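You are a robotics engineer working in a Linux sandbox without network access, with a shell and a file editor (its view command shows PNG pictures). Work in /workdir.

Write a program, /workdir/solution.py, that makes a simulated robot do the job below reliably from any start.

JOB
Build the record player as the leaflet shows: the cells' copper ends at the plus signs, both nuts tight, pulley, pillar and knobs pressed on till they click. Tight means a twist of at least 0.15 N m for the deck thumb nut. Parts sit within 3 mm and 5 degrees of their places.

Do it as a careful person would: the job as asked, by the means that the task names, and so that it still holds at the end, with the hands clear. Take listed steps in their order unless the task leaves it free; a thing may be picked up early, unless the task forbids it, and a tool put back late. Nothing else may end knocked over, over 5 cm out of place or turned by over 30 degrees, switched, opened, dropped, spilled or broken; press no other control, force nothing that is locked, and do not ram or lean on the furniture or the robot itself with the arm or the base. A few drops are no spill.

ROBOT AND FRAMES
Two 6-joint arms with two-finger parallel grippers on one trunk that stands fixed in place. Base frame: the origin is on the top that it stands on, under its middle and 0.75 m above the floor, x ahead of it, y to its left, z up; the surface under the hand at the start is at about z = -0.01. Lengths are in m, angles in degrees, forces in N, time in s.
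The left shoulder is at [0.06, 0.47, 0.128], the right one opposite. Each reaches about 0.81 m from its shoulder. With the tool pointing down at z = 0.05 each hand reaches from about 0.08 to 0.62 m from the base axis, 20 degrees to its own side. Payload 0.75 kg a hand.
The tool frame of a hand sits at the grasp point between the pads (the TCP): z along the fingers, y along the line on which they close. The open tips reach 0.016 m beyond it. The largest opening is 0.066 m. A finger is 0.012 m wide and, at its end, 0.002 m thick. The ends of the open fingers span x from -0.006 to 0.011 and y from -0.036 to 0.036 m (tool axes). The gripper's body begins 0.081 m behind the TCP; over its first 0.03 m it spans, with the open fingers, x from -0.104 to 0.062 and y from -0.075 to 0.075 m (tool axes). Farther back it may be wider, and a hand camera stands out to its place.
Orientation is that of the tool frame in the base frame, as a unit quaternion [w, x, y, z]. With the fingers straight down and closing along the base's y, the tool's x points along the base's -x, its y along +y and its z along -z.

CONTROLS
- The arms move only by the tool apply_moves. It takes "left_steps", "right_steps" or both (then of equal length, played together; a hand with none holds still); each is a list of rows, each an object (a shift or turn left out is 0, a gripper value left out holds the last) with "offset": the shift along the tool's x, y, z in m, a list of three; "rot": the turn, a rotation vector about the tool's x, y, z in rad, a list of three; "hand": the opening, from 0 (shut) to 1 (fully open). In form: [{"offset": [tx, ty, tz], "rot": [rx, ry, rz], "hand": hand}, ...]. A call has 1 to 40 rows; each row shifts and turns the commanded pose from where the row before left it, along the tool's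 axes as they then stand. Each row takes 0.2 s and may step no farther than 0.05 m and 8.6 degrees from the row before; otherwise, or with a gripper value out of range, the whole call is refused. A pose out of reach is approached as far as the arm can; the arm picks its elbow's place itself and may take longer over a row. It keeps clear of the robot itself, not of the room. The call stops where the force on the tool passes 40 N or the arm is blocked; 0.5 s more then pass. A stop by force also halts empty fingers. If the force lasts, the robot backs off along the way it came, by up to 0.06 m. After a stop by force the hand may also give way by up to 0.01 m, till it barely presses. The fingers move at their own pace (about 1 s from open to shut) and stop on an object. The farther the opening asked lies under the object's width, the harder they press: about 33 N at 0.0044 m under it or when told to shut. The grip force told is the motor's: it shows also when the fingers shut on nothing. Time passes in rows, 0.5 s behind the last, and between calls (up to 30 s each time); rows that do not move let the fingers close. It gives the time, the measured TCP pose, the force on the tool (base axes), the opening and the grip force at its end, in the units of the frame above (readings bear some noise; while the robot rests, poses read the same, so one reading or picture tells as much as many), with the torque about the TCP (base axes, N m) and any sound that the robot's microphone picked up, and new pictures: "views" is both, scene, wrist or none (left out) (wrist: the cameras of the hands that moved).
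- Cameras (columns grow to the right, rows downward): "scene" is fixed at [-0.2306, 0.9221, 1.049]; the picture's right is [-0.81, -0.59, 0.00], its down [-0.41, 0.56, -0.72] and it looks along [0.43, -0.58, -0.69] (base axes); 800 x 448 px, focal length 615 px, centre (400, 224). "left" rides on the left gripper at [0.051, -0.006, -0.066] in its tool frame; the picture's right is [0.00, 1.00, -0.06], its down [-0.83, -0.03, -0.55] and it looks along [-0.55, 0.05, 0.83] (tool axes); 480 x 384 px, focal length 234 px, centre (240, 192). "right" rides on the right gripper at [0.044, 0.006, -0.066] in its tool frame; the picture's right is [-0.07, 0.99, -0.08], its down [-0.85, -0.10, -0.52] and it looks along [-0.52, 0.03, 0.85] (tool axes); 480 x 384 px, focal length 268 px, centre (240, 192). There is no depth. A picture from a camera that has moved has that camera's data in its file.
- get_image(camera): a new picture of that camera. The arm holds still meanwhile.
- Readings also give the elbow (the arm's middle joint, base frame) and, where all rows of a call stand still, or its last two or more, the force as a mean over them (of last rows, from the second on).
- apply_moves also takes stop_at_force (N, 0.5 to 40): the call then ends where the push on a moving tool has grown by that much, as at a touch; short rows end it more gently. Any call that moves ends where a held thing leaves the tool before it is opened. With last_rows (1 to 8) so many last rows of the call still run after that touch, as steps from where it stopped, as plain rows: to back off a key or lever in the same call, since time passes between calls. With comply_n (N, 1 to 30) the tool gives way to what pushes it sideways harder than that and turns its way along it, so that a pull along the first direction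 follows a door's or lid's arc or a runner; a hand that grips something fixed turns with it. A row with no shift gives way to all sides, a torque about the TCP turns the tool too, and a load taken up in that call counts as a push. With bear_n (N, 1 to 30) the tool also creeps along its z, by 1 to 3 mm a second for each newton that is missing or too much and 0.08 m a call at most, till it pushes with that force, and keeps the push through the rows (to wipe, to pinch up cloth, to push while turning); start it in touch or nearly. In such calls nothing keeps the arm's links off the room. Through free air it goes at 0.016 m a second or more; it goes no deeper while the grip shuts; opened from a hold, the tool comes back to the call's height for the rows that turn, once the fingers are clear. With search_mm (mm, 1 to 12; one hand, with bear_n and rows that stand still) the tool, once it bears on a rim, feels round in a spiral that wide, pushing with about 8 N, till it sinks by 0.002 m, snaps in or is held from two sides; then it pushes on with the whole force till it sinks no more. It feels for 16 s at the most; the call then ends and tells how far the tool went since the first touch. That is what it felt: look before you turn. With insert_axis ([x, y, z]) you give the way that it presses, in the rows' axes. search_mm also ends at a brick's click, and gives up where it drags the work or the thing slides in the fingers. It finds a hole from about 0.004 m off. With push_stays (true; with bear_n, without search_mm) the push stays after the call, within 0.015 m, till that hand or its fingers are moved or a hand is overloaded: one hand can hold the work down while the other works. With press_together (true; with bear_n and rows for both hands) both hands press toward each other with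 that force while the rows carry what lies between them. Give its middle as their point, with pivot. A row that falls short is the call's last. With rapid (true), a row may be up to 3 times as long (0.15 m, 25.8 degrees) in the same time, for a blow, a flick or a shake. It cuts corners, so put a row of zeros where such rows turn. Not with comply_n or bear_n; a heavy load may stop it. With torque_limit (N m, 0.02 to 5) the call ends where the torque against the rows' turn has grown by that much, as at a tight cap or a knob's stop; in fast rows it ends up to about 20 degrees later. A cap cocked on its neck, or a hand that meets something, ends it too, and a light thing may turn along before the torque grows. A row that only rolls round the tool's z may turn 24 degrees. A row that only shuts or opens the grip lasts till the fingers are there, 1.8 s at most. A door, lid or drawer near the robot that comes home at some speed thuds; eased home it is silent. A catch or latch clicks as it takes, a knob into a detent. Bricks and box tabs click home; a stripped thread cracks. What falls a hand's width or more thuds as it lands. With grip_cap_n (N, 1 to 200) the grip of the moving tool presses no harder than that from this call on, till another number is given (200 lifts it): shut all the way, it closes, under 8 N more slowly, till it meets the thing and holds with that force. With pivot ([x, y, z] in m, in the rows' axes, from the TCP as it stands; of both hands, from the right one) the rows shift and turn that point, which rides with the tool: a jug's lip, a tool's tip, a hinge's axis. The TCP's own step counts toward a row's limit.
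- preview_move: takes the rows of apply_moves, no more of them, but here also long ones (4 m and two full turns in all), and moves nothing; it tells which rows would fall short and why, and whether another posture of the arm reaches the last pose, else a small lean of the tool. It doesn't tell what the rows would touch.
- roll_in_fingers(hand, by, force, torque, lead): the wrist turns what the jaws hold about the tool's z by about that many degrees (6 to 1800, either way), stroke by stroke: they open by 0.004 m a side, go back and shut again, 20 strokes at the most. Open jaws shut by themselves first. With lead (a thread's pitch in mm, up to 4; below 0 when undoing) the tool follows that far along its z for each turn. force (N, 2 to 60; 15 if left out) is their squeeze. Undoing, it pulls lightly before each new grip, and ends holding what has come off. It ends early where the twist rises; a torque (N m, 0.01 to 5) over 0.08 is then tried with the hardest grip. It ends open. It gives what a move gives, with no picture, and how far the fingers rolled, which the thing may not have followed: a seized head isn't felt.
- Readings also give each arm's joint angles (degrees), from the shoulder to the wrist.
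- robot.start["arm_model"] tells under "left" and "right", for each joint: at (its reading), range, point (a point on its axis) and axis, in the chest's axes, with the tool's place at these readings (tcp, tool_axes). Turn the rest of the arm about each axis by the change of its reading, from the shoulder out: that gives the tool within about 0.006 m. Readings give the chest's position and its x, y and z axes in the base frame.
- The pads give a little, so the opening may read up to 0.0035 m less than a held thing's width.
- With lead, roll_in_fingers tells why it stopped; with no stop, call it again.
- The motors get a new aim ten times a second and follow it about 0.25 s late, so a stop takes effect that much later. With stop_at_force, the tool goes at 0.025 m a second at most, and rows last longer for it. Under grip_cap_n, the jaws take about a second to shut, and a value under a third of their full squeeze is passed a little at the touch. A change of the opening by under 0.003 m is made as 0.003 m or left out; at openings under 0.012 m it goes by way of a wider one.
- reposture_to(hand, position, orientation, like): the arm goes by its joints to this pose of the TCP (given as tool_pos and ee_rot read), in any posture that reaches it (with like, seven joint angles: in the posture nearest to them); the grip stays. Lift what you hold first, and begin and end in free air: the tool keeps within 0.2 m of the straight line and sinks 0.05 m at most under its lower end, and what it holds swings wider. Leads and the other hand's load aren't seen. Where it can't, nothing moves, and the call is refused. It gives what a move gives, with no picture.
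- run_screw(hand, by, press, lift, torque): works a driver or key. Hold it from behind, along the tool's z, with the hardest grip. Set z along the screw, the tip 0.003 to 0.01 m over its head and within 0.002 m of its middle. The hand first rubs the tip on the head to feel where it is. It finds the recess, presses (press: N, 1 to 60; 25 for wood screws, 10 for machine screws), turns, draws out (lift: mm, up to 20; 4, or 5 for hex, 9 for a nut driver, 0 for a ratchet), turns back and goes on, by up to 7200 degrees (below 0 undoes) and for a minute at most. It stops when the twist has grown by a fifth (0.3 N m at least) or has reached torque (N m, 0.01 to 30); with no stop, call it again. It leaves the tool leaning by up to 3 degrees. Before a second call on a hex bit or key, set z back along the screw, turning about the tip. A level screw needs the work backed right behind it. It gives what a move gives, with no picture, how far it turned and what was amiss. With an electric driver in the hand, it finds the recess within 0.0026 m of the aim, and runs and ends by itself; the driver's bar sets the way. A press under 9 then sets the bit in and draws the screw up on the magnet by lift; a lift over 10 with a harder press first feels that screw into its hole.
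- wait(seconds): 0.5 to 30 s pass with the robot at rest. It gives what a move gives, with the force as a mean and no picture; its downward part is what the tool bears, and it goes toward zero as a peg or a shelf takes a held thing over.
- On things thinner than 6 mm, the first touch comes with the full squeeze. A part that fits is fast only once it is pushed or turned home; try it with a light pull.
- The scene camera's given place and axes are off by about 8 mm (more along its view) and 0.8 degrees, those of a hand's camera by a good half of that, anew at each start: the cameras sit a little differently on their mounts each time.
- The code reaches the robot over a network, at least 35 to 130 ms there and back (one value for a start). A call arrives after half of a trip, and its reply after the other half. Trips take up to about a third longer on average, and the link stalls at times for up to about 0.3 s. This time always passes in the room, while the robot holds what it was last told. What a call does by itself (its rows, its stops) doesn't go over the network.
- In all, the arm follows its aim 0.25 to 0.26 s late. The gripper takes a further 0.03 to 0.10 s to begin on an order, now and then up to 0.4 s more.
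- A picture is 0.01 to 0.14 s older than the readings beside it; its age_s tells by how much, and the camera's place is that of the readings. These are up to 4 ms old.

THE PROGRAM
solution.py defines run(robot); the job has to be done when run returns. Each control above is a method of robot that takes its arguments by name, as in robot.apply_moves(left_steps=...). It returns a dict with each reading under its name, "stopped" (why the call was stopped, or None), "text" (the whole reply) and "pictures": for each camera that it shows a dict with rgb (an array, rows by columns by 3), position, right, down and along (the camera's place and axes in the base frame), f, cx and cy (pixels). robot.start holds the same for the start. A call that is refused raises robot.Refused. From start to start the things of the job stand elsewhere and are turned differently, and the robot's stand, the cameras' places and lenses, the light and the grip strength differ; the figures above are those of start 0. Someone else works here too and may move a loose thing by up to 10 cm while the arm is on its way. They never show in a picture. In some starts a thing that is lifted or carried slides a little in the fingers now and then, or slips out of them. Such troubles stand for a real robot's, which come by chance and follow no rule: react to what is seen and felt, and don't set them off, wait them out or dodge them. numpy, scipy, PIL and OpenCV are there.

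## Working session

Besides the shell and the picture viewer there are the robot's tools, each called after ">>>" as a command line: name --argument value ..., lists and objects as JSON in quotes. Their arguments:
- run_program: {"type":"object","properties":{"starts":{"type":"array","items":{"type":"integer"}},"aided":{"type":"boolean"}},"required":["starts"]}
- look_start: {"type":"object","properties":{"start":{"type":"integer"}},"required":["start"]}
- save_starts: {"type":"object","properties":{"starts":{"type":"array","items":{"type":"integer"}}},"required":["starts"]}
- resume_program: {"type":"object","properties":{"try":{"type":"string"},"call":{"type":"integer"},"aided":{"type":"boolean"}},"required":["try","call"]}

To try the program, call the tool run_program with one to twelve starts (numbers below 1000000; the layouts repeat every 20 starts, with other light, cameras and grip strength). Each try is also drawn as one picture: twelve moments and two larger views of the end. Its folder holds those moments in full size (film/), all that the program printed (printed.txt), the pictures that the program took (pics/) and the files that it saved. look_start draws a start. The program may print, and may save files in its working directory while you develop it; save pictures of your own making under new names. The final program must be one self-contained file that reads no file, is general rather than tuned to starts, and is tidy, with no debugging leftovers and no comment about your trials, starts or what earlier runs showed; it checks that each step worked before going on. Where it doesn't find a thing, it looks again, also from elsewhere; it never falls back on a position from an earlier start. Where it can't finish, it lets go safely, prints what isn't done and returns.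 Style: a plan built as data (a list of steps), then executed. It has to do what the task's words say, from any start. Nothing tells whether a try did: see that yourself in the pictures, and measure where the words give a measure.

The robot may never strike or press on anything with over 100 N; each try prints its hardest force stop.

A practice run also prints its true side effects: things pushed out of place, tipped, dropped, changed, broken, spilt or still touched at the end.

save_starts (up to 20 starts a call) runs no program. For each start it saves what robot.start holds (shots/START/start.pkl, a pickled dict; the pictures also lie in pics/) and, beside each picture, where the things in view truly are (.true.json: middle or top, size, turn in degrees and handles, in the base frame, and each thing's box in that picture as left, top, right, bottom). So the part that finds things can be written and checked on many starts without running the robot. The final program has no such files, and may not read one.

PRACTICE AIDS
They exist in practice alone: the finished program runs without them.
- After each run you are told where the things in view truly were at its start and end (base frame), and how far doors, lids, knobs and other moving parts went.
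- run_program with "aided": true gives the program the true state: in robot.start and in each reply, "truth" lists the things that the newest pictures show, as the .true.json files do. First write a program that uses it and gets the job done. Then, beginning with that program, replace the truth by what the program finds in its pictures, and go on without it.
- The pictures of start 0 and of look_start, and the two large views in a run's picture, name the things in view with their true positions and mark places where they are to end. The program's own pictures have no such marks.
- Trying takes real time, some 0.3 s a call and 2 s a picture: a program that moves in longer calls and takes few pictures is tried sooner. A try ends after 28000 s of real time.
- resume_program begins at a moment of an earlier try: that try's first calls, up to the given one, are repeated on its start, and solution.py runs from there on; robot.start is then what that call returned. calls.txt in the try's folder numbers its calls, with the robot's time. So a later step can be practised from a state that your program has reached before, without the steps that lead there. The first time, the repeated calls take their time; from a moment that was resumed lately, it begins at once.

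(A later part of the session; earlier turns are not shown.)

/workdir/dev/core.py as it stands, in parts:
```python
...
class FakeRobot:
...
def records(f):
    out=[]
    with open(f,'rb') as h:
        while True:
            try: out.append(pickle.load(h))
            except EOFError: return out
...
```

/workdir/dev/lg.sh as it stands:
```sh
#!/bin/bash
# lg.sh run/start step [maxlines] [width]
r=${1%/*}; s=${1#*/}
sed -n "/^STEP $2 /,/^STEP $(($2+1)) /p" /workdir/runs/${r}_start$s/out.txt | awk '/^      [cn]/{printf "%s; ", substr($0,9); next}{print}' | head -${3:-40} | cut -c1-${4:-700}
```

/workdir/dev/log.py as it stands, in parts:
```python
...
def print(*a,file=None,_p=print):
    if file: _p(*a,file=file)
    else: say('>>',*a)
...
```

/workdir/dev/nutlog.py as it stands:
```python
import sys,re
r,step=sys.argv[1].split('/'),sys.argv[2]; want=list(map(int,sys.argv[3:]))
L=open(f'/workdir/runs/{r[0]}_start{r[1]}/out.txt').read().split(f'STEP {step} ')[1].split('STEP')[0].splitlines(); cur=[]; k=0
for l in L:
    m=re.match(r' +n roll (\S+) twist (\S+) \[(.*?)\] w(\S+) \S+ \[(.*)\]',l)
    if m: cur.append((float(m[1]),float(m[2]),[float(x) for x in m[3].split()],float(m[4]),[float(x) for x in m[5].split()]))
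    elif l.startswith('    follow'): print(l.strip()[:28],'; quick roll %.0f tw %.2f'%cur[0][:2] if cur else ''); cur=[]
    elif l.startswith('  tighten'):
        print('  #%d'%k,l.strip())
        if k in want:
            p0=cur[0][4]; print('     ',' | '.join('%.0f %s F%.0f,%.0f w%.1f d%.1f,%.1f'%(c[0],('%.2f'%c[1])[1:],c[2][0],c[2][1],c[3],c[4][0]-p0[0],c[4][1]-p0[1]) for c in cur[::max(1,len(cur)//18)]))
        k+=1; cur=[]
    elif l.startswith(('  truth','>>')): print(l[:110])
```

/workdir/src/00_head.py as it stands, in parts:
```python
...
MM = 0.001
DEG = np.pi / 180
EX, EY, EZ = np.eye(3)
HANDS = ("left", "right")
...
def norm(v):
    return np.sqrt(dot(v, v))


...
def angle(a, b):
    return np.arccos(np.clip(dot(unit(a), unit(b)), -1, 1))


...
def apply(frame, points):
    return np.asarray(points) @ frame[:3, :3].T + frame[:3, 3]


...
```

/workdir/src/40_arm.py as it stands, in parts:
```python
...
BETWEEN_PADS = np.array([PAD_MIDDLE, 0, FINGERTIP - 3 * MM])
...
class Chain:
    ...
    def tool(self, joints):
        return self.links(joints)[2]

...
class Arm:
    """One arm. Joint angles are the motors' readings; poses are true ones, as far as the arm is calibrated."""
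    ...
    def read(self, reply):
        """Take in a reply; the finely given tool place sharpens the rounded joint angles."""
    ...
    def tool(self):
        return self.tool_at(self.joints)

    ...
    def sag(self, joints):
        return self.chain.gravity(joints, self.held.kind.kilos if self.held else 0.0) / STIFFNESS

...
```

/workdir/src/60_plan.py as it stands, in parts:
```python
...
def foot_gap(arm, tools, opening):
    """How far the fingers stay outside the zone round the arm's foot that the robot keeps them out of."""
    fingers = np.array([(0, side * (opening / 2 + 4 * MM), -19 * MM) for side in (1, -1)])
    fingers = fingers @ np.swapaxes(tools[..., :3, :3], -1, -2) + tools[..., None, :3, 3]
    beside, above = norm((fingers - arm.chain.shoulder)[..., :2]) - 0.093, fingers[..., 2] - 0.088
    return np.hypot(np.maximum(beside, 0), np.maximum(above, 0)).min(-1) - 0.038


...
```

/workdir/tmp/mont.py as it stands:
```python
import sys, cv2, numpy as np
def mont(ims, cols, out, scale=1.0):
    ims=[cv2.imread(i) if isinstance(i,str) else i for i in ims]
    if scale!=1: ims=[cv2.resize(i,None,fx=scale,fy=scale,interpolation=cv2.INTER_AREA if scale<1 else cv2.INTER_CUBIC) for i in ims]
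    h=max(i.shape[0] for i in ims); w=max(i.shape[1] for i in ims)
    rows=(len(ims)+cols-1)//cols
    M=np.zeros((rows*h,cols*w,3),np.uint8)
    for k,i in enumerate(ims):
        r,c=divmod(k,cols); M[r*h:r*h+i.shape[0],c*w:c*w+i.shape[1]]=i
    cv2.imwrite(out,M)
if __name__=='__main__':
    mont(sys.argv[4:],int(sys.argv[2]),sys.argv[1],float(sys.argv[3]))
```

>>> run_program --starts '[49,40,45,47,48,50,53,55,57,58]' --aided true

```text
start 49: the program ran to its end; ended at 2165 s after 1305 calls; force stops 0; side effects: none; picture: runs/029_start49/film.png
truly, at the start (base frame, m): record player case middle [0.37, -0.013, 0.04], turned -105.0 degrees; turntable motor middle [0.153, -0.147, 0.035], turned -103.0 degrees; small loudspeaker middle [0.033, -0.327, 0.012], turned -42.0 degrees; baby cell middle [0.194, 0.133, 0.022], turned -78.0 degrees; baby cell middle [0.108, 0.073, 0.011], turned 109.0 degrees; deck plate middle [0.392, 0.294, 0.034], turned 165.0 degrees; idler wheel middle [0.219, -0.216, 0.015], turned -103.0 degrees; turntable platter middle [0.333, -0.243, 0.022], turned -109.0 degrees; tone arm middle [0.244, 0.012, 0.019], turned 167.0 degrees; counterweight middle [0.201, 0.021, 0.019], turned 36.0 degrees; deck thumb nut middle [0.226, -0.382, 0.016], turned 179.0 degrees; deck thumb nut middle [0.357, -0.38, 0.016], turned 0.0 degrees; motor pulley middle [0.229, -0.155, 0.016], turned -103.0 degrees; tone arm pillar middle [0.204, -0.281, 0.032], turned -103.0 degrees; push-on control cap middle [0.169, -0.395, 0.006], turned -24.0 degrees; push-on control cap middle [0.368, -0.441, 0.006], turned -114.0 degrees
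truly, at the end (base frame, m): record player case middle [0.368, -0.011, 0.04], turned -102.0 degrees; deck plate middle [0.367, -0.01, 0.07], turned -102.0 degrees; idler wheel middle [0.219, -0.217, 0.015], turned -103.0 degrees; turntable platter middle [0.333, -0.244, 0.022], turned -109.0 degrees; tone arm middle [0.244, 0.012, 0.019], turned 167.0 degrees; counterweight middle [0.198, 0.019, 0.018], turned 36.0 degrees; deck thumb nut middle [0.267, -0.108, 0.064], turned 64.0 degrees; deck thumb nut middle [0.469, 0.085, 0.064], turned -121.0 degrees; motor pulley middle [0.416, -0.081, 0.068], turned 109.0 degrees; tone arm pillar middle [0.396, -0.122, 0.069], turned -104.0 degrees; push-on control cap middle [0.169, -0.395, 0.006], turned -24.0 degrees; push-on control cap middle [0.368, -0.441, 0.006], turned -114.0 degrees

start 40: the program ran to its end; ended at 1876 s after 1215 calls; force stops 0; side effects: none; picture: runs/029_start40/film.png
truly, at the start (base frame, m): record player case middle [0.435, 0.076, 0.033], turned -90.0 degrees; turntable motor middle [0.237, -0.114, 0.028], turned -93.0 degrees; small loudspeaker middle [0.2, -0.255, 0.016], turned -124.0 degrees; baby cell middle [0.301, 0.166, 0.014], turned -93.0 degrees; baby cell middle [0.259, 0.093, 0.014], turned 87.0 degrees; deck plate middle [0.397, 0.37, 0.026], turned 167.0 degrees; idler wheel middle [0.316, -0.173, 0.007], turned -93.0 degrees; turntable platter middle [0.448, -0.184, 0.014], turned 166.0 degrees; tone arm middle [0.151, 0.172, -0.001], turned -128.0 degrees; counterweight middle [0.222, 0.283, 0.01], turned 93.0 degrees; deck thumb nut middle [0.404, -0.327, 0.008], turned 165.0 degrees; deck thumb nut middle [0.462, -0.323, 0.008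], turned 124.0 degrees; motor pulley middle [0.315, -0.109, 0.008], turned -93.0 degrees; tone arm pillar middle [0.335, -0.225, 0.013], turned -171.0 degrees; push-on control cap middle [0.246, -0.331, 0.01], turned -50.0 degrees; push-on control cap middle [0.342, -0.356, -0.002], turned -175.0 degrees
truly, at the end (base frame, m): record player case middle [0.433, 0.079, 0.033], turned -89.0 degrees; turntable motor middle [0.499, 0.021, 0.037], turned -52.0 degrees; deck plate middle [0.432, 0.08, 0.063], turned -89.0 degrees; idler wheel middle [0.497, 0.045, 0.061], turned -83.0 degrees; turntable platter middle [0.437, 0.114, 0.068], turned -122.0 degrees; tone arm middle [0.449, -0.025, 0.076], turned -88.0 degrees; counterweight middle [0.511, -0.023, 0.075], turned -88.0 degrees; deck thumb nut middle [0.357, -0.041, 0.057], turned 121.0 degrees; deck thumb nut middle [0.51, 0.199, 0.057], turned 16.0 degrees; motor pulley middle [0.499, 0.021, 0.061], turned -71.0 degrees; tone arm pillar middle [0.488, -0.023, 0.062], turned -68.0 degrees; push-on control cap middle [0.356, 0.043, 0.062], turned -88.0 degrees; push-on control cap middle [0.357, 0.004, 0.062], turned 163.0 degrees

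start 45: the program ran to its end; ended at 1971 s after 1412 calls; force stops 0; side effects: none; picture: runs/029_start45/film.png
truly, at the start (base frame, m): record player case middle [0.439, -0.031, 0.034], turned -86.0 degrees; turntable motor middle [0.249, -0.221, 0.03], turned -89.0 degrees; small loudspeaker middle [0.219, -0.322, 0.018], turned -170.0 degrees; baby cell middle [0.147, 0.095, 0.005], turned -145.0 degrees; baby cell middle [0.256, -0.013, 0.016], turned 91.0 degrees; deck plate middle [0.374, 0.268, 0.028], turned -179.0 degrees; idler wheel middle [0.332, -0.273, 0.009], turned -89.0 degrees; turntable platter middle [0.448, -0.303, 0.016], turned -112.0 degrees; tone arm middle [0.3, -0.042, 0.013], turned -179.0 degrees; counterweight middle [0.157, -0.021, 0.001], turned -141.0 degrees; deck thumb nut middle [0.355, -0.465, -0.002], turned -82.0 degrees; deck thumb nut middle [0.546, -0.454, -0.002], turned 59.0 degrees; motor pulley middle [0.326, -0.21, 0.01], turned -89.0 degrees; tone arm pillar middle [0.333, -0.341, 0.026], turned -89.0 degrees; push-on control cap middle [0.238, -0.432, 0.012], turned 128.0 degrees; push-on control cap middle [0.375, -0.416, 0.012], turned 162.0 degrees
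truly, at the end (base frame, m): record player case middle [0.434, -0.026, 0.034], turned -83.0 degrees; deck plate middle [0.435, -0.027, 0.065], turned -83.0 degrees; idler wheel middle [0.502, -0.056, 0.063], turned -32.0 degrees; turntable platter middle [0.436, 0.007, 0.07], turned -45.0 degrees; tone arm middle [0.461, -0.129, 0.077], turned -83.0 degrees; counterweight middle [0.522, -0.122, 0.077], turned 97.0 degrees; deck thumb nut middle [0.368, -0.153, 0.059], turned -13.0 degrees; deck thumb nut middle [0.499, 0.1, 0.059], turned 101.0 degrees; motor pulley middle [0.503, -0.078, 0.063], turned -56.0 degrees; tone arm pillar middle [0.499, -0.125, 0.064], turned -95.0 degrees; push-on control cap middle [0.366, -0.109, 0.064], turned -136.0 degrees; push-on control cap middle [0.362, -0.071, 0.064], turned -102.0 degrees

start 47: the program ran to its end; ended at 1870 s after 1270 calls; force stops 0; side effects: none; picture: runs/029_start47/film.png
truly, at the start (base frame, m): record player case middle [0.43, 0.057, 0.033], turned -79.0 degrees; turntable motor middle [0.283, -0.175, 0.028], turned -83.0 degrees; small loudspeaker middle [0.222, -0.38, 0.005], turned 105.0 degrees; baby cell middle [0.17, 0.164, 0.004], turned 2.0 degrees; baby cell middle [0.163, 0.042, 0.004], turned -7.0 degrees; deck plate middle [0.361, 0.298, 0.027], turned -175.0 degrees; idler wheel middle [0.368, -0.216, 0.008], turned -83.0 degrees; turntable platter middle [0.511, -0.194, 0.015], turned 12.0 degrees; tone arm middle [0.313, 0.003, 0.012], turned -173.0 degrees; counterweight middle [0.21, 0.111, 0.012], turned 143.0 degrees; deck thumb nut middle [0.484, -0.326, 0.009], turned 111.0 degrees; deck thumb nut middle [0.482, -0.442, -0.002], turned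 -113.0 degrees; motor pulley middle [0.356, -0.156, 0.009], turned -83.0 degrees; tone arm pillar middle [0.375, -0.252, 0.022], turned 153.0 degrees; push-on control cap middle [0.26, -0.279, 0.011], turned -142.0 degrees; push-on control cap middle [0.419, -0.354, 0.011], turned -95.0 degrees
truly, at the end (base frame, m): record player case middle [0.423, 0.059, 0.033], turned -80.0 degrees; turntable motor middle [0.493, 0.014, 0.037], turned -163.0 degrees; deck plate middle [0.423, 0.059, 0.062], turned -80.0 degrees; idler wheel middle [0.489, 0.036, 0.06], turned 117.0 degrees; turntable platter middle [0.421, 0.092, 0.067], turned -48.0 degrees; tone arm middle [0.454, -0.037, 0.074], turned -81.0 degrees; counterweight middle [0.513, -0.027, 0.074], turned 100.0 degrees; deck thumb nut middle [0.368, -0.067, 0.056], turned -106.0 degrees; deck thumb nut middle [0.478, 0.184, 0.056], turned 25.0 degrees; motor pulley middle [0.493, 0.014, 0.06], turned -146.0 degrees; tone arm pillar middle [0.491, -0.031, 0.061], turned 130.0 degrees; push-on control cap middle [0.355, 0.013, 0.061], turned -22.0 degrees; push-on control cap middle [0.362, -0.023, 0.061], turned -45.0 degrees

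start 48: the program ran to its end; ended at 1875 s after 1211 calls; force stops 0; side effects: none; picture: runs/029_start48/film.png
truly, at the start (base frame, m): record player case middle [0.406, -0.043, 0.04], turned -83.0 degrees; turntable motor middle [0.246, -0.261, 0.035], turned -83.0 degrees; small loudspeaker middle [0.274, -0.505, 0.011], turned 89.0 degrees; baby cell middle [0.173, 0.073, 0.021], turned -133.0 degrees; baby cell middle [0.212, -0.003, 0.022], turned 48.0 degrees; deck plate middle [0.326, 0.221, 0.033], turned -170.0 degrees; idler wheel middle [0.349, -0.286, 0.014], turned -60.0 degrees; turntable platter middle [0.479, -0.316, 0.021], turned -53.0 degrees; tone arm middle [0.277, -0.074, 0.018], turned -173.0 degrees; counterweight middle [0.134, -0.045, 0.006], turned 1.0 degrees; deck thumb nut middle [0.406, -0.445, 0.015], turned 30.0 degrees; deck thumb nut middle [0.374, -0.399, 0.015], turned 91.0 degrees; motor pulley middle [0.323, -0.242, 0.015], turned -83.0 degrees; tone arm pillar middle [0.344, -0.373, 0.032], turned -160.0 degrees; push-on control cap middle [0.49, -0.437, 0.017], turned -171.0 degrees; push-on control cap middle [0.288, -0.417, 0.017], turned 53.0 degrees
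truly, at the end (base frame, m): record player case middle [0.4, -0.04, 0.04], turned -81.0 degrees; deck plate middle [0.4, -0.04, 0.071], turned -81.0 degrees; idler wheel middle [0.47, -0.067, 0.069], turned -21.0 degrees; turntable platter middle [0.399, -0.005, 0.076], turned -24.0 degrees; tone arm middle [0.431, -0.142, 0.084], turned -82.0 degrees; counterweight middle [0.492, -0.133, 0.083], turned -82.0 degrees; deck thumb nut middle [0.461, 0.091, 0.065], turned -130.0 degrees; deck thumb nut middle [0.339, -0.171, 0.065], turned -122.0 degrees; motor pulley middle [0.473, -0.09, 0.069], turned -60.0 degrees; tone arm pillar middle [0.47, -0.136, 0.07], turned -141.0 degrees; push-on control cap middle [0.334, -0.126, 0.07], turned -73.0 degrees; push-on control cap middle [0.328, -0.087, 0.07], turned 81.0 degrees

start 50: the program ran to its end; ended at 1877 s after 1196 calls; force stops 0; side effects: none; picture: runs/029_start50/film.png
truly, at the start (base frame, m): record player case middle [0.422, 0.003, 0.036], turned -86.0 degrees; turntable motor middle [0.253, -0.208, 0.031], turned -86.0 degrees; small loudspeaker middle [0.33, -0.472, 0.007], turned -42.0 degrees; baby cell middle [0.268, 0.138, 0.018], turned 115.0 degrees; baby cell middle [0.152, 0.048, 0.006], turned 127.0 degrees; deck plate middle [0.351, 0.292, 0.03], turned -174.0 degrees; idler wheel middle [0.34, -0.255, 0.01], turned -86.0 degrees; turntable platter middle [0.461, -0.261, 0.017], turned -34.0 degrees; tone arm middle [0.292, -0.022, 0.014], turned -176.0 degrees; counterweight middle [0.212, 0.016, 0.014], turned -157.0 degrees; deck thumb nut middle [0.374, -0.399, 0.011], turned -139.0 degrees; deck thumb nut middle [0.506, -0.411, 0.011], turned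 -81.0 degrees; motor pulley middle [0.33, -0.192, 0.011], turned -86.0 degrees; tone arm pillar middle [0.346, -0.324, 0.028], turned 161.0 degrees; push-on control cap middle [0.194, -0.315, 0.004], turned 95.0 degrees; push-on control cap middle [0.438, -0.385, 0.013], turned -20.0 degrees
truly, at the end (base frame, m): record player case middle [0.419, 0.005, 0.036], turned -84.0 degrees; deck plate middle [0.418, 0.006, 0.067], turned -84.0 degrees; idler wheel middle [0.486, -0.024, 0.065], turned -110.0 degrees; turntable platter middle [0.419, 0.041, 0.072], turned -27.0 degrees; tone arm middle [0.442, -0.098, 0.08], turned -85.0 degrees; counterweight middle [0.504, -0.093, 0.079], turned 95.0 degrees; deck thumb nut middle [0.35, -0.122, 0.061], turned 28.0 degrees; deck thumb nut middle [0.487, 0.132, 0.061], turned -32.0 degrees; motor pulley middle [0.489, -0.049, 0.065], turned -113.0 degrees; tone arm pillar middle [0.482, -0.094, 0.066], turned 168.0 degrees; push-on control cap middle [0.343, -0.037, 0.066], turned -102.0 degrees; push-on control cap middle [0.347, -0.076, 0.066], turned 70.0 degrees

start 53: the program ran to its end; ended at 1679 s after 1098 calls; force stops 0; side effects: none; picture: runs/029_start53/film.png
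truly, at the start (base frame, m): record player case middle [0.407, -0.019, 0.042], turned -79.0 degrees; turntable motor middle [0.264, -0.248, 0.037], turned -79.0 degrees; small loudspeaker middle [0.285, -0.497, 0.013], turned 77.0 degrees; baby cell middle [0.242, 0.027, 0.024], turned -152.0 degrees; baby cell middle [0.232, -0.038, 0.024], turned 101.0 degrees; deck plate middle [0.28, 0.251, 0.036], turned -165.0 degrees; idler wheel middle [0.481, -0.37, 0.016], turned 132.0 degrees; turntable platter middle [0.483, -0.263, 0.024], turned 167.0 degrees; tone arm middle [0.147, 0.033, 0.014], turned 41.0 degrees; counterweight middle [0.128, -0.089, 0.008], turned 119.0 degrees; deck thumb nut middle [0.464, -0.431, 0.017], turned 64.0 degrees; deck thumb nut middle [0.595, -0.381, 0.017], turned 169.0 degrees; motor pulley middle [0.339, -0.223, 0.017], turned -79.0 degrees; tone arm pillar middle [0.392, -0.334, 0.031], turned 83.0 degrees; push-on control cap middle [0.276, -0.385, 0.019], turned 27.0 degrees; push-on control cap middle [0.447, -0.396, 0.019], turned -67.0 degrees
truly, at the end (base frame, m): record player case middle [0.405, -0.017, 0.042], turned -78.0 degrees; deck plate middle [0.405, -0.016, 0.073], turned -78.0 degrees; idler wheel middle [0.476, -0.04, 0.071], turned -177.0 degrees; turntable platter middle [0.403, 0.018, 0.079], turned -161.0 degrees; tone arm middle [0.441, -0.118, 0.086], turned -78.0 degrees; counterweight middle [0.502, -0.104, 0.086], turned 104.0 degrees; deck thumb nut middle [0.351, -0.151, 0.067], turned -151.0 degrees; deck thumb nut middle [0.459, 0.117, 0.067], turned 84.0 degrees; motor pulley middle [0.481, -0.063, 0.071], turned -97.0 degrees; tone arm pillar middle [0.48, -0.109, 0.072], turned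 92.0 degrees; push-on control cap middle [0.336, -0.067, 0.072], turned 60.0 degrees; push-on control cap middle [0.344, -0.106, 0.072], turned -56.0 degrees

start 55: the program ran to its end; ended at 1812 s after 1282 calls; force stops 0; side effects: none; picture: runs/029_start55/film.png
truly, at the start (base frame, m): record player case middle [0.433, -0.011, 0.034], turned -91.0 degrees; turntable motor middle [0.24, -0.186, 0.029], turned -89.0 degrees; small loudspeaker middle [0.228, -0.298, 0.017], turned 103.0 degrees; baby cell middle [0.298, 0.059, 0.015], turned 93.0 degrees; baby cell middle [0.247, 0.023, 0.015], turned 91.0 degrees; deck plate middle [0.371, 0.292, 0.027], turned -179.0 degrees; idler wheel middle [0.323, -0.238, 0.008], turned -89.0 degrees; turntable platter middle [0.453, -0.251, 0.015], turned -131.0 degrees; tone arm middle [0.145, 0.04, 0.003], turned -138.0 degrees; counterweight middle [0.234, -0.073, 0.012], turned -89.0 degrees; deck thumb nut middle [0.363, -0.379, 0.009], turned 169.0 degrees; deck thumb nut middle [0.479, -0.353, 0.009], turned -16.0 degrees; motor pulley middle [0.318, -0.175, 0.009], turned -89.0 degrees; tone arm pillar middle [0.351, -0.296, 0.014], turned -117.0 degrees; push-on control cap middle [0.158, -0.372, -0.001], turned 79.0 degrees; push-on control cap middle [0.328, -0.426, -0.001], turned 76.0 degrees
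truly, at the end (base frame, m): record player case middle [0.422, -0.004, 0.034], turned -85.0 degrees; deck plate middle [0.421, -0.004, 0.064], turned -85.0 degrees; idler wheel middle [0.489, -0.035, 0.062], turned -14.0 degrees; turntable platter middle [0.423, 0.03, 0.07], turned -74.0 degrees; tone arm middle [0.445, -0.108, 0.077], turned -86.0 degrees; counterweight middle [0.506, -0.103, 0.077], turned -86.0 degrees; deck thumb nut middle [0.352, -0.129, 0.058], turned -11.0 degrees; deck thumb nut middle [0.491, 0.121, 0.06], turned -135.0 degrees; motor pulley middle [0.49, -0.058, 0.062], turned -66.0 degrees; tone arm pillar middle [0.484, -0.105, 0.063], turned -53.0 degrees; push-on control cap middle [0.347, -0.046, 0.063], turned -176.0 degrees; push-on control cap middle [0.35, -0.085, 0.063], turned -20.0 degrees

start 57: the program ran to its end; ended at 2076 s after 1301 calls; force stops 0; side effects: none; picture: runs/029_start57/film.png
truly, at the start (base frame, m): record player case middle [0.417, -0.015, 0.039], turned -84.0 degrees; turntable motor middle [0.255, -0.23, 0.034], turned -84.0 degrees; small loudspeaker middle [0.329, -0.41, 0.022], turned 97.0 degrees; baby cell middle [0.178, 0.06, 0.021], turned -171.0 degrees; baby cell middle [0.17, -0.052, 0.016], turned 179.0 degrees; deck plate middle [0.334, 0.262, 0.033], turned -174.0 degrees; idler wheel middle [0.344, -0.275, 0.013], turned -84.0 degrees; turntable platter middle [0.472, -0.244, 0.02], turned 9.0 degrees; tone arm middle [0.289, -0.044, 0.017], turned -174.0 degrees; counterweight middle [0.127, -0.006, 0.005], turned 67.0 degrees; deck thumb nut middle [0.404, -0.424, 0.014], turned 104.0 degrees; deck thumb nut middle [0.45, -0.426, 0.014], turned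 -155.0 degrees; motor pulley middle [0.332, -0.212, 0.014], turned -84.0 degrees; tone arm pillar middle [0.324, -0.343, 0.028], turned -127.0 degrees; push-on control cap middle [0.17, -0.345, 0.004], turned -48.0 degrees; push-on control cap middle [0.555, -0.376, 0.016], turned -10.0 degrees
truly, at the end (base frame, m): record player case middle [0.414, -0.014, 0.039], turned -83.0 degrees; turntable motor middle [0.486, -0.066, 0.044], turned -77.0 degrees; deck plate middle [0.415, -0.014, 0.07], turned -83.0 degrees; idler wheel middle [0.483, -0.043, 0.068], turned -96.0 degrees; turntable platter middle [0.415, 0.021, 0.075], turned 38.0 degrees; tone arm middle [0.442, -0.118, 0.082], turned -83.0 degrees; counterweight middle [0.503, -0.11, 0.082], turned -83.0 degrees; deck thumb nut middle [0.349, -0.142, 0.064], turned 60.0 degrees; deck thumb nut middle [0.48, 0.114, 0.064], turned -176.0 degrees; motor pulley middle [0.486, -0.066, 0.068], turned -66.0 degrees; tone arm pillar middle [0.481, -0.113, 0.069], turned -117.0 degrees; push-on control cap middle [0.341, -0.059, 0.069], turned -21.0 degrees; push-on control cap middle [0.346, -0.098, 0.069], turned 53.0 degrees

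start 58: the program ran to its end; ended at 2068 s after 1333 calls; force stops 0; side effects: none; picture: runs/029_start58/film.png
truly, at the start (base frame, m): record player case middle [0.461, -0.015, 0.038], turned 103.0 degrees; turntable motor middle [0.279, -0.212, 0.033], turned -84.0 degrees; small loudspeaker middle [0.294, -0.457, 0.013], turned -11.0 degrees; baby cell middle [0.256, 0.132, 0.019], turned -91.0 degrees; deck plate middle [0.358, 0.284, 0.031], turned -174.0 degrees; idler wheel middle [0.387, -0.224, 0.012], turned 67.0 degrees; turntable platter middle [0.507, -0.253, 0.019], turned 26.0 degrees; tone arm middle [0.313, -0.024, 0.016], turned -174.0 degrees; counterweight middle [0.179, 0.126, 0.004], turned 175.0 degrees; deck thumb nut middle [0.421, -0.358, 0.013], turned -26.0 degrees; deck thumb nut middle [0.51, -0.374, 0.013], turned 22.0 degrees; motor pulley middle [0.356, -0.193, 0.013], turned -84.0 degrees; tone arm pillar middle [0.369, -0.3, 0.026], turned 152.0 degrees; push-on control cap middle [0.217, -0.372, 0.003], turned 136.0 degrees; push-on control cap middle [0.473, -0.432, 0.005], turned -54.0 degrees; grey project board middle [0.385, -0.001, 0.007], turned -84.0 degrees
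truly, at the end (base frame, m): record player case middle [0.457, -0.013, 0.038], turned 104.0 degrees; turntable motor middle [0.38, 0.029, 0.043], turned -138.0 degrees; deck plate middle [0.458, -0.013, 0.069], turned 104.0 degrees; idler wheel middle [0.386, 0.006, 0.067], turned 82.0 degrees; turntable platter middle [0.462, -0.048, 0.074], turned 65.0 degrees; tone arm middle [0.418, 0.086, 0.082], turned 105.0 degrees; counterweight middle [0.357, 0.07, 0.081], turned 105.0 degrees; deck thumb nut middle [0.506, 0.123, 0.063], turned -60.0 degrees; deck thumb nut middle [0.409, -0.15, 0.063], turned 169.0 degrees; motor pulley middle [0.38, 0.029, 0.067], turned -103.0 degrees; tone arm pillar middle [0.379, 0.076, 0.068], turned 128.0 degrees; push-on control cap middle [0.516, 0.079, 0.068], turned -141.0 degrees; push-on control cap middle [0.526, 0.041, 0.068], turned 99.0 degrees
```

```bash
cd /workdir; for s in 49 40 45 47 48 50 53 55 57 58; do echo "== $s"; grep -h "^>>\|heard: pop\|heard: thud\|FAILED\|NOT IN\|HOOK" runs/029_start$s/out.txt | grep -v "Done:" | cut -c1-130 | uniq -c; done
```

```text
== 49
     28 HOOK advance NameError("name 'sys' is not defined")
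     14 >> first knob pressed on: out of the right arm's reach; looking again
      1 >> Gave up: the knob would not go home. Not done: first knob pressed on; second knob pressed on; idler on its pin; platter on its 
== 40
     48 HOOK advance NameError("name 'sys' is not defined")
== 45
      2 HOOK advance NameError("name 'sys' is not defined")
      1 >> motor in its ring: stopped in row 8 (right hand): the held thing left the tool; the commanded pose is now the measured one; loo
      1   measure motor FAILED 0.07 moved [0.0 0.0 0.0] tilt 0 pic 49
      2 HOOK advance NameError("name 'sys' is not defined")
      1 >> first cell, copper end at the plus sign: the fingers missed the cell; looking again
     37 HOOK advance NameError("name 'sys' is not defined")
== 47
      4 HOOK advance NameError("name 'sys' is not defined")
      1 >> first cell, copper end at the plus sign: stopped in row 8 (left hand): the held thing left the tool; the commanded pose is now 
     32 HOOK advance NameError("name 'sys' is not defined")
== 48
     18 HOOK advance NameError("name 'sys' is not defined")
      1 >> second nut tight: the nut is not where it was; looking again
      1   measure nut FAILED 0.01 moved [0.0 0.0 0.0] tilt 0 pic 101
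     24 HOOK advance NameError("name 'sys' is not defined")
== 50
     41 HOOK advance NameError("name 'sys' is not defined")
      1   measure tone arm FAILED 0.22 moved [0.0 0.0 0.0] tilt 2 pic 164
      4 HOOK advance NameError("name 'sys' is not defined")
== 53
     38 HOOK advance NameError("name 'sys' is not defined")
== 55
     43 HOOK advance NameError("name 'sys' is not defined")
== 57
     37 HOOK advance NameError("name 'sys' is not defined")
      1    TEXT heard: pop
      7 HOOK advance NameError("name 'sys' is not defined")
      1   NOT IN pecks 8 at [-2.2 -3.3 0.2] lean 15
      8 HOOK advance NameError("name 'sys' is not defined")
      1   NOT IN pecks 8 at [-4.1 -1.1 4.0] lean 15
      8 HOOK advance NameError("name 'sys' is not defined")
      1   NOT IN pecks 8 at [-3.9 -1.1 2.7] lean 15
      1 >> counterweight on the tone arm: the counterweight did not find its seat; looking again
      8 HOOK advance NameError("name 'sys' is not defined")
== 58
     31 HOOK advance NameError("name 'sys' is not defined")
      1   NOT IN pecks 8 at [3.1 3.9 -0.3] lean 14
     20 HOOK advance NameError("name 'sys' is not defined")
```

```bash
cd /workdir && sed -i '1s/^/import sys\n/' dev/log.py && for s in 49 40 45 47 48 50 53 55 57 58; do sed -i '/HOOK advance/d' runs/029_start$s/out.txt; done; python3 dev/nutlog.py 029/55 6 | cut -c1-120;  bash dev/lg.sh 029/49 9 14 200; python3 - <<'E'
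exec(open('/workdir/dev/core.py').read())
M=records('/workdir/runs/029_start49/moves.pkl')
rb=FakeRobot(9); A={h:Arm(rb,h) for h in HANDS}
for i in range(len(M)-130,len(M)):
    n,q0,a0,aims,q,F,T,o,s,k=M[i]; a=A[n]; t=a.chain.tool(q); aim=aims[-1] if len(aims) else a0
    r=norm((t[:3,3]-a.chain.shoulder)[:2])
    if abs(aim-q).max()>1.5*DEG or r<.14:
        TT=a.chain.tool(np.array(aims))
        print(i,len(aims),np.round(q/DEG),np.round((aim-q)/DEG),'r %.0f z %.0f'%(r*1000,t[2,3]*1000),o,'gap %.0f'%(foot_gap(a,t,o)*1000),'min %.0f'%(foot_gap(a,TT,o).min()*1000), 'lean %.0f'%(angle(TT[-1][:3,2],-EZ)/DEG))
E
```

```text
follow [-0.1 0.3 0.3] 0.25 p 
follow [-0.5 0.2 -0.1] 0.17  
  truth nut [121.2 -83.2 56.5] tilt 0 yaw -17.0 case [0.433, -0.011] -90.0
  truth nut [-121.2 83.2 62.7] tilt 0 yaw 123.0 case [0.433, -0.011] -90.0
follow [0.1 -0.8 -0.0] 0.23  
follow [-0.5 0.3 0.0] 0.15 p 
  #0 tighten 0.10 idle 0.12 after 318 deg x 1.1 w 23.2
follow [-0.4 0.6 0.1] 0.14 p 
  #1 tighten 0.09 idle 0.12 after 321 deg x 0.7 w 23.2
follow [-0.2 0.2 -0.0] 0.13  
  #2 tighten 0.10 idle 0.12 after 243 deg x 3.2 w 23.2
follow [-4.0 2.7 0.0] 0.18 p 
  #3 tighten 0.09 idle 0.12 after 324 deg x 1.3 w 23.0
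follow [-3.6 2.3 -0.0] 0.18  
  #4 tighten 0.04 idle 0.12 after 321 deg x 0.9 w 23.0
follow [-3.8 3.0 0.0] 0.18 p 
  #5 tighten 0.00 idle 0.12 after 2 deg x 3.2 w 23.0
follow [-4.4 2.6 0.0] 0.21 p 
  #6 tighten 0.26 idle 0.12 after 212 deg x 0.4 w 22.7
>> Done: second nut tight
STEP 9 first knob pressed on call 1087 t 1514.0 real 3267
  measure knob  0.50 moved [0.2 -0.5 -0.4] tilt 0 pic 130
    follow [0.1 0.7 -0.3] 0.26 pic 131
   TEXT right hand out of reach, approached as far as the arm can: row 3 (row 3: the arm would meet the robot's body; short by 0.004 m and 0.0 degrees)
>> first knob pressed on: out of the right arm's reach; looking again
  measure deck  0.67 moved [-0.3 -0.2 0.3] tilt 0 pic 133
  measure knob  0.56 moved [-0.5 -1.3 -0.3] tilt 0 pic 135
>> first knob pressed on: out of the right arm's reach; looking again
  measure deck  0.67 moved [0.1 0.3 0.1] tilt 0 pic 137
  find_again knob True moved [0.6 1.2 1.0] pic 141
  measure knob  0.50 moved [-0.2 -0.5 -0.3] tilt 0 pic 143
>> first knob pressed on: out of the right arm's reach; looking again
  measure deck  0.68 moved [0.0 -0.2 -0.1] tilt 0 pic 145
  measure knob  0.48 moved [0.1 0.0 0.5] tilt 0 pic 147
910 3 [47. 39. 56. -1. 87. 49.] [-0. -2. -0. -0.  0. -0.] r 525 z 93 0.0115 gap 389 min 391 lean 1
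924 6 [47. 39. 57. -1. 87. 49.] [ 0. -2. -1. -0.  0.  0.] r 524 z 96 0.0234 gap 383 min 388 lean 1
926 21 [ 40.  35.  60.  14.  87. -81.] [-0. -2. -0.  0. -0. -0.] r 518 z 124 0.0659 gap 355 min 358 lean 15
937 7 [47. 38. 54. -1. 91. 87.] [ 0. -2. -1. -0.  0.  0.] r 522 z 116 0.0054 gap 388 min 392 lean 1
940 39 [ 33. -22. 151.  -2.  62.  -6.] [ 0. -0.  0.  0. -0.  0.] r 136 z 43 0.0306 gap 7 min 6 lean 11
941 5 [ 33. -20. 152.  -2.  59.  -6.] [ 1.  1.  1.  0. -2.  1.] r 135 z 34 0.0306 gap 6 min 6 lean 11
942 18 [ 62.  28.  55. -11.  90.  42.] [ 0. -0. -3. -0.  1.  0.] r 518 z 211 0.0655 gap 387 min 13 lean 15
946 34 [ 37. -25. 142.  -4.  80. -12.] [  0.   8.   6.  -0. -14.   1.] r 137 z 98 0.0306 gap 14 min 6 lean 17
947 16 [ 61.  28.  55. -10.  89.  41.] [ 1. -0. -3. -1.  1.  0.] r 519 z 210 0.0655 gap 387 min 32 lean 15
955 32 [ 34. -28. 148.  -3.  71. -15.] [ 1.  5.  4. -0. -9.  1.] r 136 z 76 0.0306 gap 4 min 4 lean 11
956 17 [ 61.  28.  54. -11.  90.  41.] [ 0. -0. -2. -0.  0.  0.] r 519 z 214 0.0655 gap 389 min 12 lean 15
960 32 [ 35. -22. 151.  -3.  62. -14.] [ 0. -0.  0. -0. -0.  0.] r 137 z 44 0.0306 gap 4 min 3 lean 11
961 5 [ 35. -22. 151.  -3.  61. -14.] [ 0.  2.  2. -0. -4.  0.] r 137 z 42 0.0306 gap 4 min 3 lean 11
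962 19 [ 62.  27.  54. -11.  90.  42.] [ 0. -0. -2. -0.  0.  0.] r 517 z 215 0.0655 gap 387 min 9 lean 15
964 27 [ 31. -42. 136.  -1.  88.  32.] [ 0. -0. -0.  0.  0.  0.] r 134 z 168 0.0655 gap 66 min 67 lean 3
970 20 [ 47. -14. 138. -10.  87. -17.] [  1.   8.   5.  -1. -12.   2.] r 139 z 97 0.0306 gap 13 min 7 lean 32
971 16 [ 62.  27.  54. -11.  90.  41.] [-0. -0. -2. -0.  0.  1.] r 519 z 216 0.0655 gap 389 min 18 lean 15
975 43 [ 33. -22. 152.  -2.  62.  -6.] [-0. -0.  0.  0. -0. -0.] r 135 z 42 0.0306 gap 6 min 6 lean 11
976 5 [ 33. -21. 152.  -2.  60.  -6.] [-0.  2.  1.  0. -3. -1.] r 134 z 36 0.0306 gap 5 min 6 lean 11
977 18 [ 61.  28.  55. -11.  90.  41.] [ 0. -0. -2. -1.  1.  0.] r 518 z 211 0.0655 gap 387 min 11 lean 15
979 44 [ 31. -42. 136.  -1.  89.  32.] [ 0.  0.  0. -0. -0.  0.] r 133 z 170 0.0655 gap 68 min 67 lean 3
985 24 [ 52. -16. 139. -14.  86. -23.] [ -0.   8.   5.  -1. -13.   3.] r 140 z 101 0.0306 gap 13 min 4 lean 32
986 16 [ 61.  27.  56. -11.  89.  42.] [ 1. -0. -3. -0.  1.  0.] r 517 z 206 0.0655 gap 384 min 14 lean 15
990 28 [  6. -19. 141.  16.  85.  31.] [  0.   9.   6.   1. -14.  -5.] r 136 z 100 0.0306 gap 6 min -6 lean 31
991 17 [ 62.  28.  55. -10.  90.  41.] [ 0. -0. -2. -1.  0. -0.] r 517 z 212 0.0655 gap 387 min 8 lean 15
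993 17 [ 96. -27. 137. -21.  96. -40.] [ 0. -0.  0. -0. -0.  0.] r 136 z 151 0.0655 gap 43 min 43 lean 33
999 29 [ 10. -17. 140.  13.  86.  25.] [  0.   9.   5.   1. -14.  -4.] r 134 z 100 0.0306 gap 8 min -1 lean 31
1004 43 [ 33. -22. 152.  -2.  62.  -6.] [ 0. -0. -0.  0. -0. -0.] r 136 z 42 0.0306 gap 7 min 7 lean 11
1005 5 [ 33. -21. 152.  -2.  59.  -6.] [-1.  1.  1.  0. -2. -1.] r 136 z 34 0.0306 gap 7 min 7 lean 11
1006 24 [ 61.  27.  55. -10.  89.  41.] [ 1. -0. -3. -1.  1.  0.] r 517 z 210 0.0655 gap 386 min 10 lean 15
1008 15 [ 95. -27. 137. -21.  95. -41.] [ 1. -1. -0.  0.  0.  1.] r 137 z 151 0.0655 gap 43 min 44 lean 33
1014 29 [  9. -17. 140.  13.  86.  25.] [  1.   9.   5.   1. -14.  -4.] r 136 z 100 0.0306 gap 9 min -1 lean 32
1015 17 [ 62.  27.  55. -10.  89.  42.] [ 0.  0. -3. -1.  1. -0.] r 518 z 212 0.0655 gap 387 min 12 lean 15
1019 38 [ 55.  -9. 136. -15.  90. -20.] [  0.   8.   4.  -1. -12.   4.] r 142 z 100 0.0306 gap 15 min 6 lean 40
1020 16 [ 62.  27.  56. -11.  89.  42.] [ 0.  0. -4.  0.  1.  0.] r 517 z 208 0.0655 gap 385 min 15 lean 15
1022 17 [ 96. -27. 137. -21.  96. -40.] [ 0.  0.  0. -0. -0.  0.] r 135 z 151 0.0655 gap 43 min 42 lean 33
1028 28 [ 10. -17. 140.  13.  86.  25.] [  0.   8.   6.   1. -13.  -4.] r 136 z 100 0.0306 gap 9 min -2 lean 32
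1029 20 [ 61.  27.  56. -10.  89.  42.] [ 0.  0. -3. -1.  1.  0.] r 516 z 214 0.0655 gap 385 min 13 lean 15
1033 38 [ 39. -32. 145.  -6.  77. -39.] [  1.   8.   8.  -1. -16.   3.] r 136 z 102 0.0306 gap 8 min -8 lean 11
1034 17 [ 62.  27.  56. -11.  89.  41.] [ 0. -0. -3. -0.  1.  0.] r 516 z 210 0.0655 gap 385 min 12 lean 15
```

```bash
cd /workdir && grep -n "follow" runs/029_start55/out.txt | sed -n '18,30p' | cut -c1-60; python3 - <<'E'
exec(open('/workdir/dev/core.py').read())
M=records('/workdir/runs/029_start55/moves.pkl')
rb=FakeRobot(15); A={h:Arm(rb,h) for h in HANDS}
idx=[i for i,m in enumerate(M) if m[0]=='left' and len(m[3])==1 and .021<m[7]<.024]
S=set(idx)
for i in range(idx[0]+100,idx[-1]+4):
    if all(j in S for j in range(i-2,i+2)) and i%12 and i<idx[-1]-10: continue
    n,q0,a0,aims,q,F,T,o,s,k=M[i]; a=A[n]; aim=aims[-1] if len(aims) else a0; t=a.chain.tool(q)
    print(i,len(aims),'%.0f %.0f'%(q[2]/DEG,q[5]/DEG),np.round((a.chain.tool(aim+a.sag(q))-t)[:3,3]/MM,1),np.round(apply(t,BETWEEN_PADS)/MM,1),np.round(F),'%.2f'%(-T@t[:3,2]),o)
E
```

```text
332:    follow [-0.5 0.2 -0.1] 0.17 pic 100
350:    follow [0.1 -0.8 -0.0] 0.23 pic 105
351:    follow [-0.5 0.3 0.0] 0.15 pic 106
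417:    follow [-0.4 0.6 0.1] 0.14 pic 107
482:    follow [-0.2 0.2 -0.0] 0.13 pic 108
534:    follow [-4.0 2.7 0.0] 0.18 pic 109
596:    follow [-3.6 2.3 -0.0] 0.18 pic 110
654:    follow [-3.8 3.0 0.0] 0.18 pic 111
657:    follow [-4.4 2.6 0.0] 0.21 pic 112
705:    follow [0.3 0.2 0.0] 0.35 pic 117
725:    follow [-0.1 0.3 0.3] 0.22 pic 122
761:    follow [-0.3 0.3 -0.2] 0.37 pic 127
794:    follow [-0.2 0.2 -0.2] 0.34 pic 132
552 1 46 4 [-1.1  1.2 -1.9] [515.3 115.   62. ] [-1.  0.  0.] 0.08 0.023
564 1 46 55 [-0.4  1.6 -2.3] [514.7 114.7  62.3] [-9.  6. -3.] 0.12 0.023
576 1 46 106 [ 0.7  0.9 -1.8] [513.9 115.3  61.9] [ 2. -2.  2.] 0.17 0.0238
585 1 47 160 [ 0.7 -0.1 -1.5] [514.1 116.   61.7] [-0. -0.  3.] 0.10 0.0232
586 3 47 159 [-0.4  0.8  1.2] [514.  116.1  61.7] [ 4. -3.  0.] -0.14 0.0232
587 0 47 159 [0.2 0.3 1.4] [513.3 116.6  61.4] [ 3. -2. -0.] -0.05 0.0343
588 16 47 -161 [-2.  -2.  -7.1] [514.5 115.1  62.5] [-4.  4.  0.] -0.06 0.0343
589 3 47 -161 [-1.3 -0.3 -8.5] [513.9 116.4  59.4] [-3.  1.  2.] 0.07 0.0343
590 0 47 -161 [-1.2 -1.2 -7.5] [513.7 117.3  58.3] [-7.  6.  0.] 0.09 0.023
591 1 47 -161 [-0.1 -0.   0.2] [513.7 117.3  58.2] [-4.  3. -4.] -0.13 0.023
592 1 47 -160 [ 0.4 -0.3  0.2] [513.3 117.6  58.2] [-10.   6.  -5.] 0.14 0.023
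600 1 47 -122 [-0.3 -1.5 -0.6] [513.8 118.7  58.8] [ 0.  0. -1.] 0.16 0.0235
612 1 46 -50 [-1.6 -0.7 -1.7] [514.7 118.2  59.3] [-6.  4. -5.] 0.08 0.0235
624 1 46 22 [-0.2  2.5 -2.8] [513.2 115.3  60.1] [ 0. -0. -0.] 0.14 0.0227
636 1 46 69 [ 2.8  3.1 -2.7] [510.5 114.8  60.1] [ 9. -7.  5.] 0.19 0.023
641 1 46 82 [ 3.5  2.9 -2.6] [509.9 115.   60. ] [-4.  1.  1.] 0.16 0.0232
642 3 46 82 [0.7 1.6 0.8] [509.5 115.4  60.2] [-7.  5. -6.] -0.02 0.0232
643 0 46 82 [ 1.6  1.1 -1.9] [508.5 116.   62.9] [-7.  5. -3.] -0.02 0.0343
644 13 48 -161 [-0.8 -2.  -6.5] [513.1 115.6  60.9] [-10.   8.  -1.] -0.04 0.0343
645 3 48 -161 [-0.3 -1.6 -4.4] [508.5 121.4  59.9] [-8.  6. -0.] 0.10 0.0343
646 3 46 -161 [ 0.4 -1.1 -6.7] [509.8 115.5  60.7] [-11.   8.  -2.] 0.13 0.0343
647 3 47 -161 [2.5 3.1 6.4] [511.6 119.3  59.7] [12. -9.  1.] 0.11 0.0343
648 0 47 -161 [3.3 3.5 6.5] [510.8 118.9  59.7] [10. -9.  0.] 0.07 0.023
649 1 47 -161 [-0.1 -0.1 -0.1] [510.9 118.9  60. ] [-4.  4. -0.] -0.11 0.023
650 1 46 -159 [ 1.1 -0.7 -0. ] [509.6 119.6  59.8] [-6.  5. -1.] 0.11 0.023
660 1 46 -110 [ 0.6 -0.8 -1.2] [509.8 119.5  60.7] [-4.  2.  1.] 0.14 0.0232
672 1 46 -38 [ 0.1 -0.2 -1.9] [509.9 119.3  60.9] [-4.  2.  0.] 0.10 0.0232
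684 1 45 34 [ 0.1  0.8 -2.7] [510.  118.6  61.4] [ 0. -1.  1.] 0.17 0.0227
696 1 46 85 [ 1.1  0.9 -2.9] [509.3 118.6  61.7] [-4.  3. -2.] 0.12 0.0232
708 1 46 157 [ 1.5 -0.4 -2.1] [509.2 119.6  60.9] [ 3. -2.  4.] 0.13 0.023
709 1 46 163 [ 1.5 -0.3 -2.2] [509.3 119.4  61.1] [-1.  2.  1.] 0.15 0.023
710 3 45 163 [ 2.3 -0.4  2. ] [506.7 121.   61.7] [-12.   8.  -9.] -0.01 0.023
711 0 45 163 [ 2.6 -0.7  2.1] [506.3 121.2  61.7] [-3.  2. -1.] 0.00 0.034
712 17 45 -161 [-0.8 -0.9 -7.3] [508.9 117.2  61.4] [-5.  3.  1.] -0.06 0.034
713 3 45 -161 [-0.4 -1.5 -7.2] [504.7 124.1  57.1] [-11.   8.  -0.] 0.08 0.034
714 3 43 -161 [-1.4 -1.8 -4. ] [508.5 118.   63.8] [ 4. -3.  1.] 0.09 0.034
715 3 44 -161 [2.3 3.7 5.6] [507.1 120.5  59.5] [ 14. -10.   2.] 0.03 0.034
716 0 45 -161 [2.2 3.3 5.6] [507.3 121.   59.5] [ 12. -10.   0.] 0.04 0.0232
717 1 44 -161 [ 0.1 -0.1 -0.3] [507.1 121.   59.9] [-9.  6. -1.] -0.14 0.0232
718 1 44 -159 [ 0.6 -0.3 -0.4] [506.6 121.2  60. ] [-7.  4.  0.] 0.12 0.0232
720 1 44 -154 [ 0.7 -0.3 -0.4] [506.5 121.2  60. ] [-6.  5. -1.] 0.13 0.0232
732 1 44 -86 [ 1.1 -0.7 -1. ] [505.6 121.7  60.1] [-1.  1.  0.] 0.12 0.0235
744 1 43 -14 [ 0.7 -0.5 -1.7] [505.8 121.9  60.4] [-4.  2.  0.] 0.10 0.0232
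756 1 43 58 [ 0.7 -0.3 -1.9] [506.1 122.   60.5] [-10.   7.   1.] 0.13 0.0232
768 1 43 130 [ 1.1 -0.4 -2. ] [506.1 121.8  60.6] [-9.  7.  0.] 0.09 0.0232
773 1 43 160 [ 1.  -0.5 -1.9] [506.2 121.8  60.5] [ 2.  0. -1.] 0.14 0.023
774 3 43 159 [ 2.4 -0.1  3. ] [503.7 123.1  60.7] [-8.  6. -1.] -0.06 0.023
775 0 43 159 [ 2.9 -0.4  2.9] [503.2 123.4  60.7] [-4.  3. -1.] -0.00 0.034
776 16 43 -161 [-1.2 -2.3 -9. ] [505.7 121.   62.5] [-11.   9.  -1.] -0.07 0.034
777 3 42 -161 [ -1.8  -0.  -10.1] [502.1 125.3  59.7] [1. 0. 2.] 0.02 0.034
778 0 42 -161 [ -1.8  -0.2 -10. ] [502.1 125.5  59.6] [-1.  2.  1.] 0.03 0.023
779 1 42 -161 [ 1.1 -0.8 -0.1] [500.8 126.2  59.8] [-12.  10.  -8.] -0.05 0.023
780 1 41 -160 [ 1.3 -1.  -0.2] [500.6 126.5  59.9] [-13.  10.  -8.] 0.11 0.023
781 3 40 -160 [ 2.4 -1.2  2.5] [497.6 128.2  60.6] [-9.  7. -8.] -0.06 0.023
782 0 40 -160 [ 3.  -1.5  2.7] [497.  128.5  60.4] [-6.  5. -2.] 0.01 0.034
783 1 38 -161 [ 1.3  0.2 -3.6] [504.2 123.5  70.2] [-8.  7. -3.] -0.09 0.034
784 3 38 -161 [-1.8  0.4 -3.7] [500.6 126.   69.9] [ 9. -5.  1.] 0.04 0.034
785 3 39 -161 [-2.8 -0.8 -6.1] [498.7 125.1  67.2] [ 6. -4.  0.] 0.04 0.034
786 3 41 -161 [ 1.9  3.5 -1.3] [497.8 126.4  58.7] [ 6. -6. -0.] -0.07 0.034
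787 3 41 -161 [ 2.3  3.6 -0.8] [497.8 126.5  58.7] [ 5. -4. -0.] 0.08 0.034
788 3 41 -160 [ 2.4  3.6 -3.7] [498.4 127.7  58.6] [ 3. -4.  1.] 0.08 0.034
789 3 41 -161 [  1.9   3.3 -12.9] [498.  128.5  56.2] [-6.  3.  2.] -0.05 0.034
790 0 41 -161 [  2.2   4.4 -13. ] [497.7 127.4  56.4] [-3.  2.  4.] -0.02 0.0227
791 1 39 -161 [-0.1  0.  -0.1] [497.7 127.3  56.5] [-6.  5. -6.] -0.11 0.0227
792 1 39 -160 [-0.1 -0.1 -0.1] [497.7 127.5  56.5] [-2.  1. -5.] 0.09 0.0227
804 1 39 -98 [-0.4 -1.8 -0.4] [497.6 129.2  56.5] [-5.  3. -5.] 0.14 0.0227
816 1 38 -26 [ 0.  -0.2 -0.8] [496.9 128.   56.5] [ 1.  0. -1.] 0.07 0.0227
823 1 38 16 [ 1.1  1.3 -0.8] [495.9 126.7  56.4] [ 1. -1. -2.] 0.14 0.0227
824 1 38 22 [ 1.2  1.5 -0.7] [495.8 126.5  56.3] [ 4. -4.  2.] 0.19 0.0227
825 1 38 28 [ 1.8  1.6 -0.8] [495.2 126.4  56.3] [ 6. -6.  3.] 0.21 0.0227
826 1 38 34 [ 1.8  1.9 -0.9] [495.2 126.2  56.5] [-5.  3. -1.] 0.31 0.0227
827 1 38 36 [ 1.9  1.9 -0.8] [495.1 126.2  56.3] [ 2. -2.  0.] 0.32 0.0227
828 1 38 39 [ 1.9  2.  -0.8] [495.1 126.1  56.3] [-7.  4. -2.] 0.29 0.0227
829 1 38 41 [ 2.   2.  -0.8] [495.1 126.1  56.3] [-5.  1. -2.] 0.34 0.0227
830 1 38 44 [ 2.  2. -1.] [495.1 126.1  56.5] [-4.  2. -1.] 0.25 0.0227
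831 1 38 46 [ 2.1  1.9 -1. ] [495.  126.2  56.5] [-2. -1.  1.] 0.29 0.0227
832 1 38 49 [ 2.1  1.9 -1. ] [495.  126.2  56.5] [-2.  1.  1.] 0.40 0.0227
833 1 38 51 [ 2.3  1.9 -0.9] [494.8 126.2  56.4] [-2.  0.  1.] 0.40 0.0227
834 3 36 51 [1.4 1.4 1.1] [493.6 126.4  58.6] [-11.   8.  -9.] -0.03 0.0227
835 0 36 51 [2.2 0.5 2.1] [492.8 127.4  57.6] [-8.  7. -2.] -0.05 0.0348
836 6 26 50 [ 1.3  3.4 -8.2] [489.6 127.5  79.2] [-11.   7.  -3.] 0.01 0.0348
```

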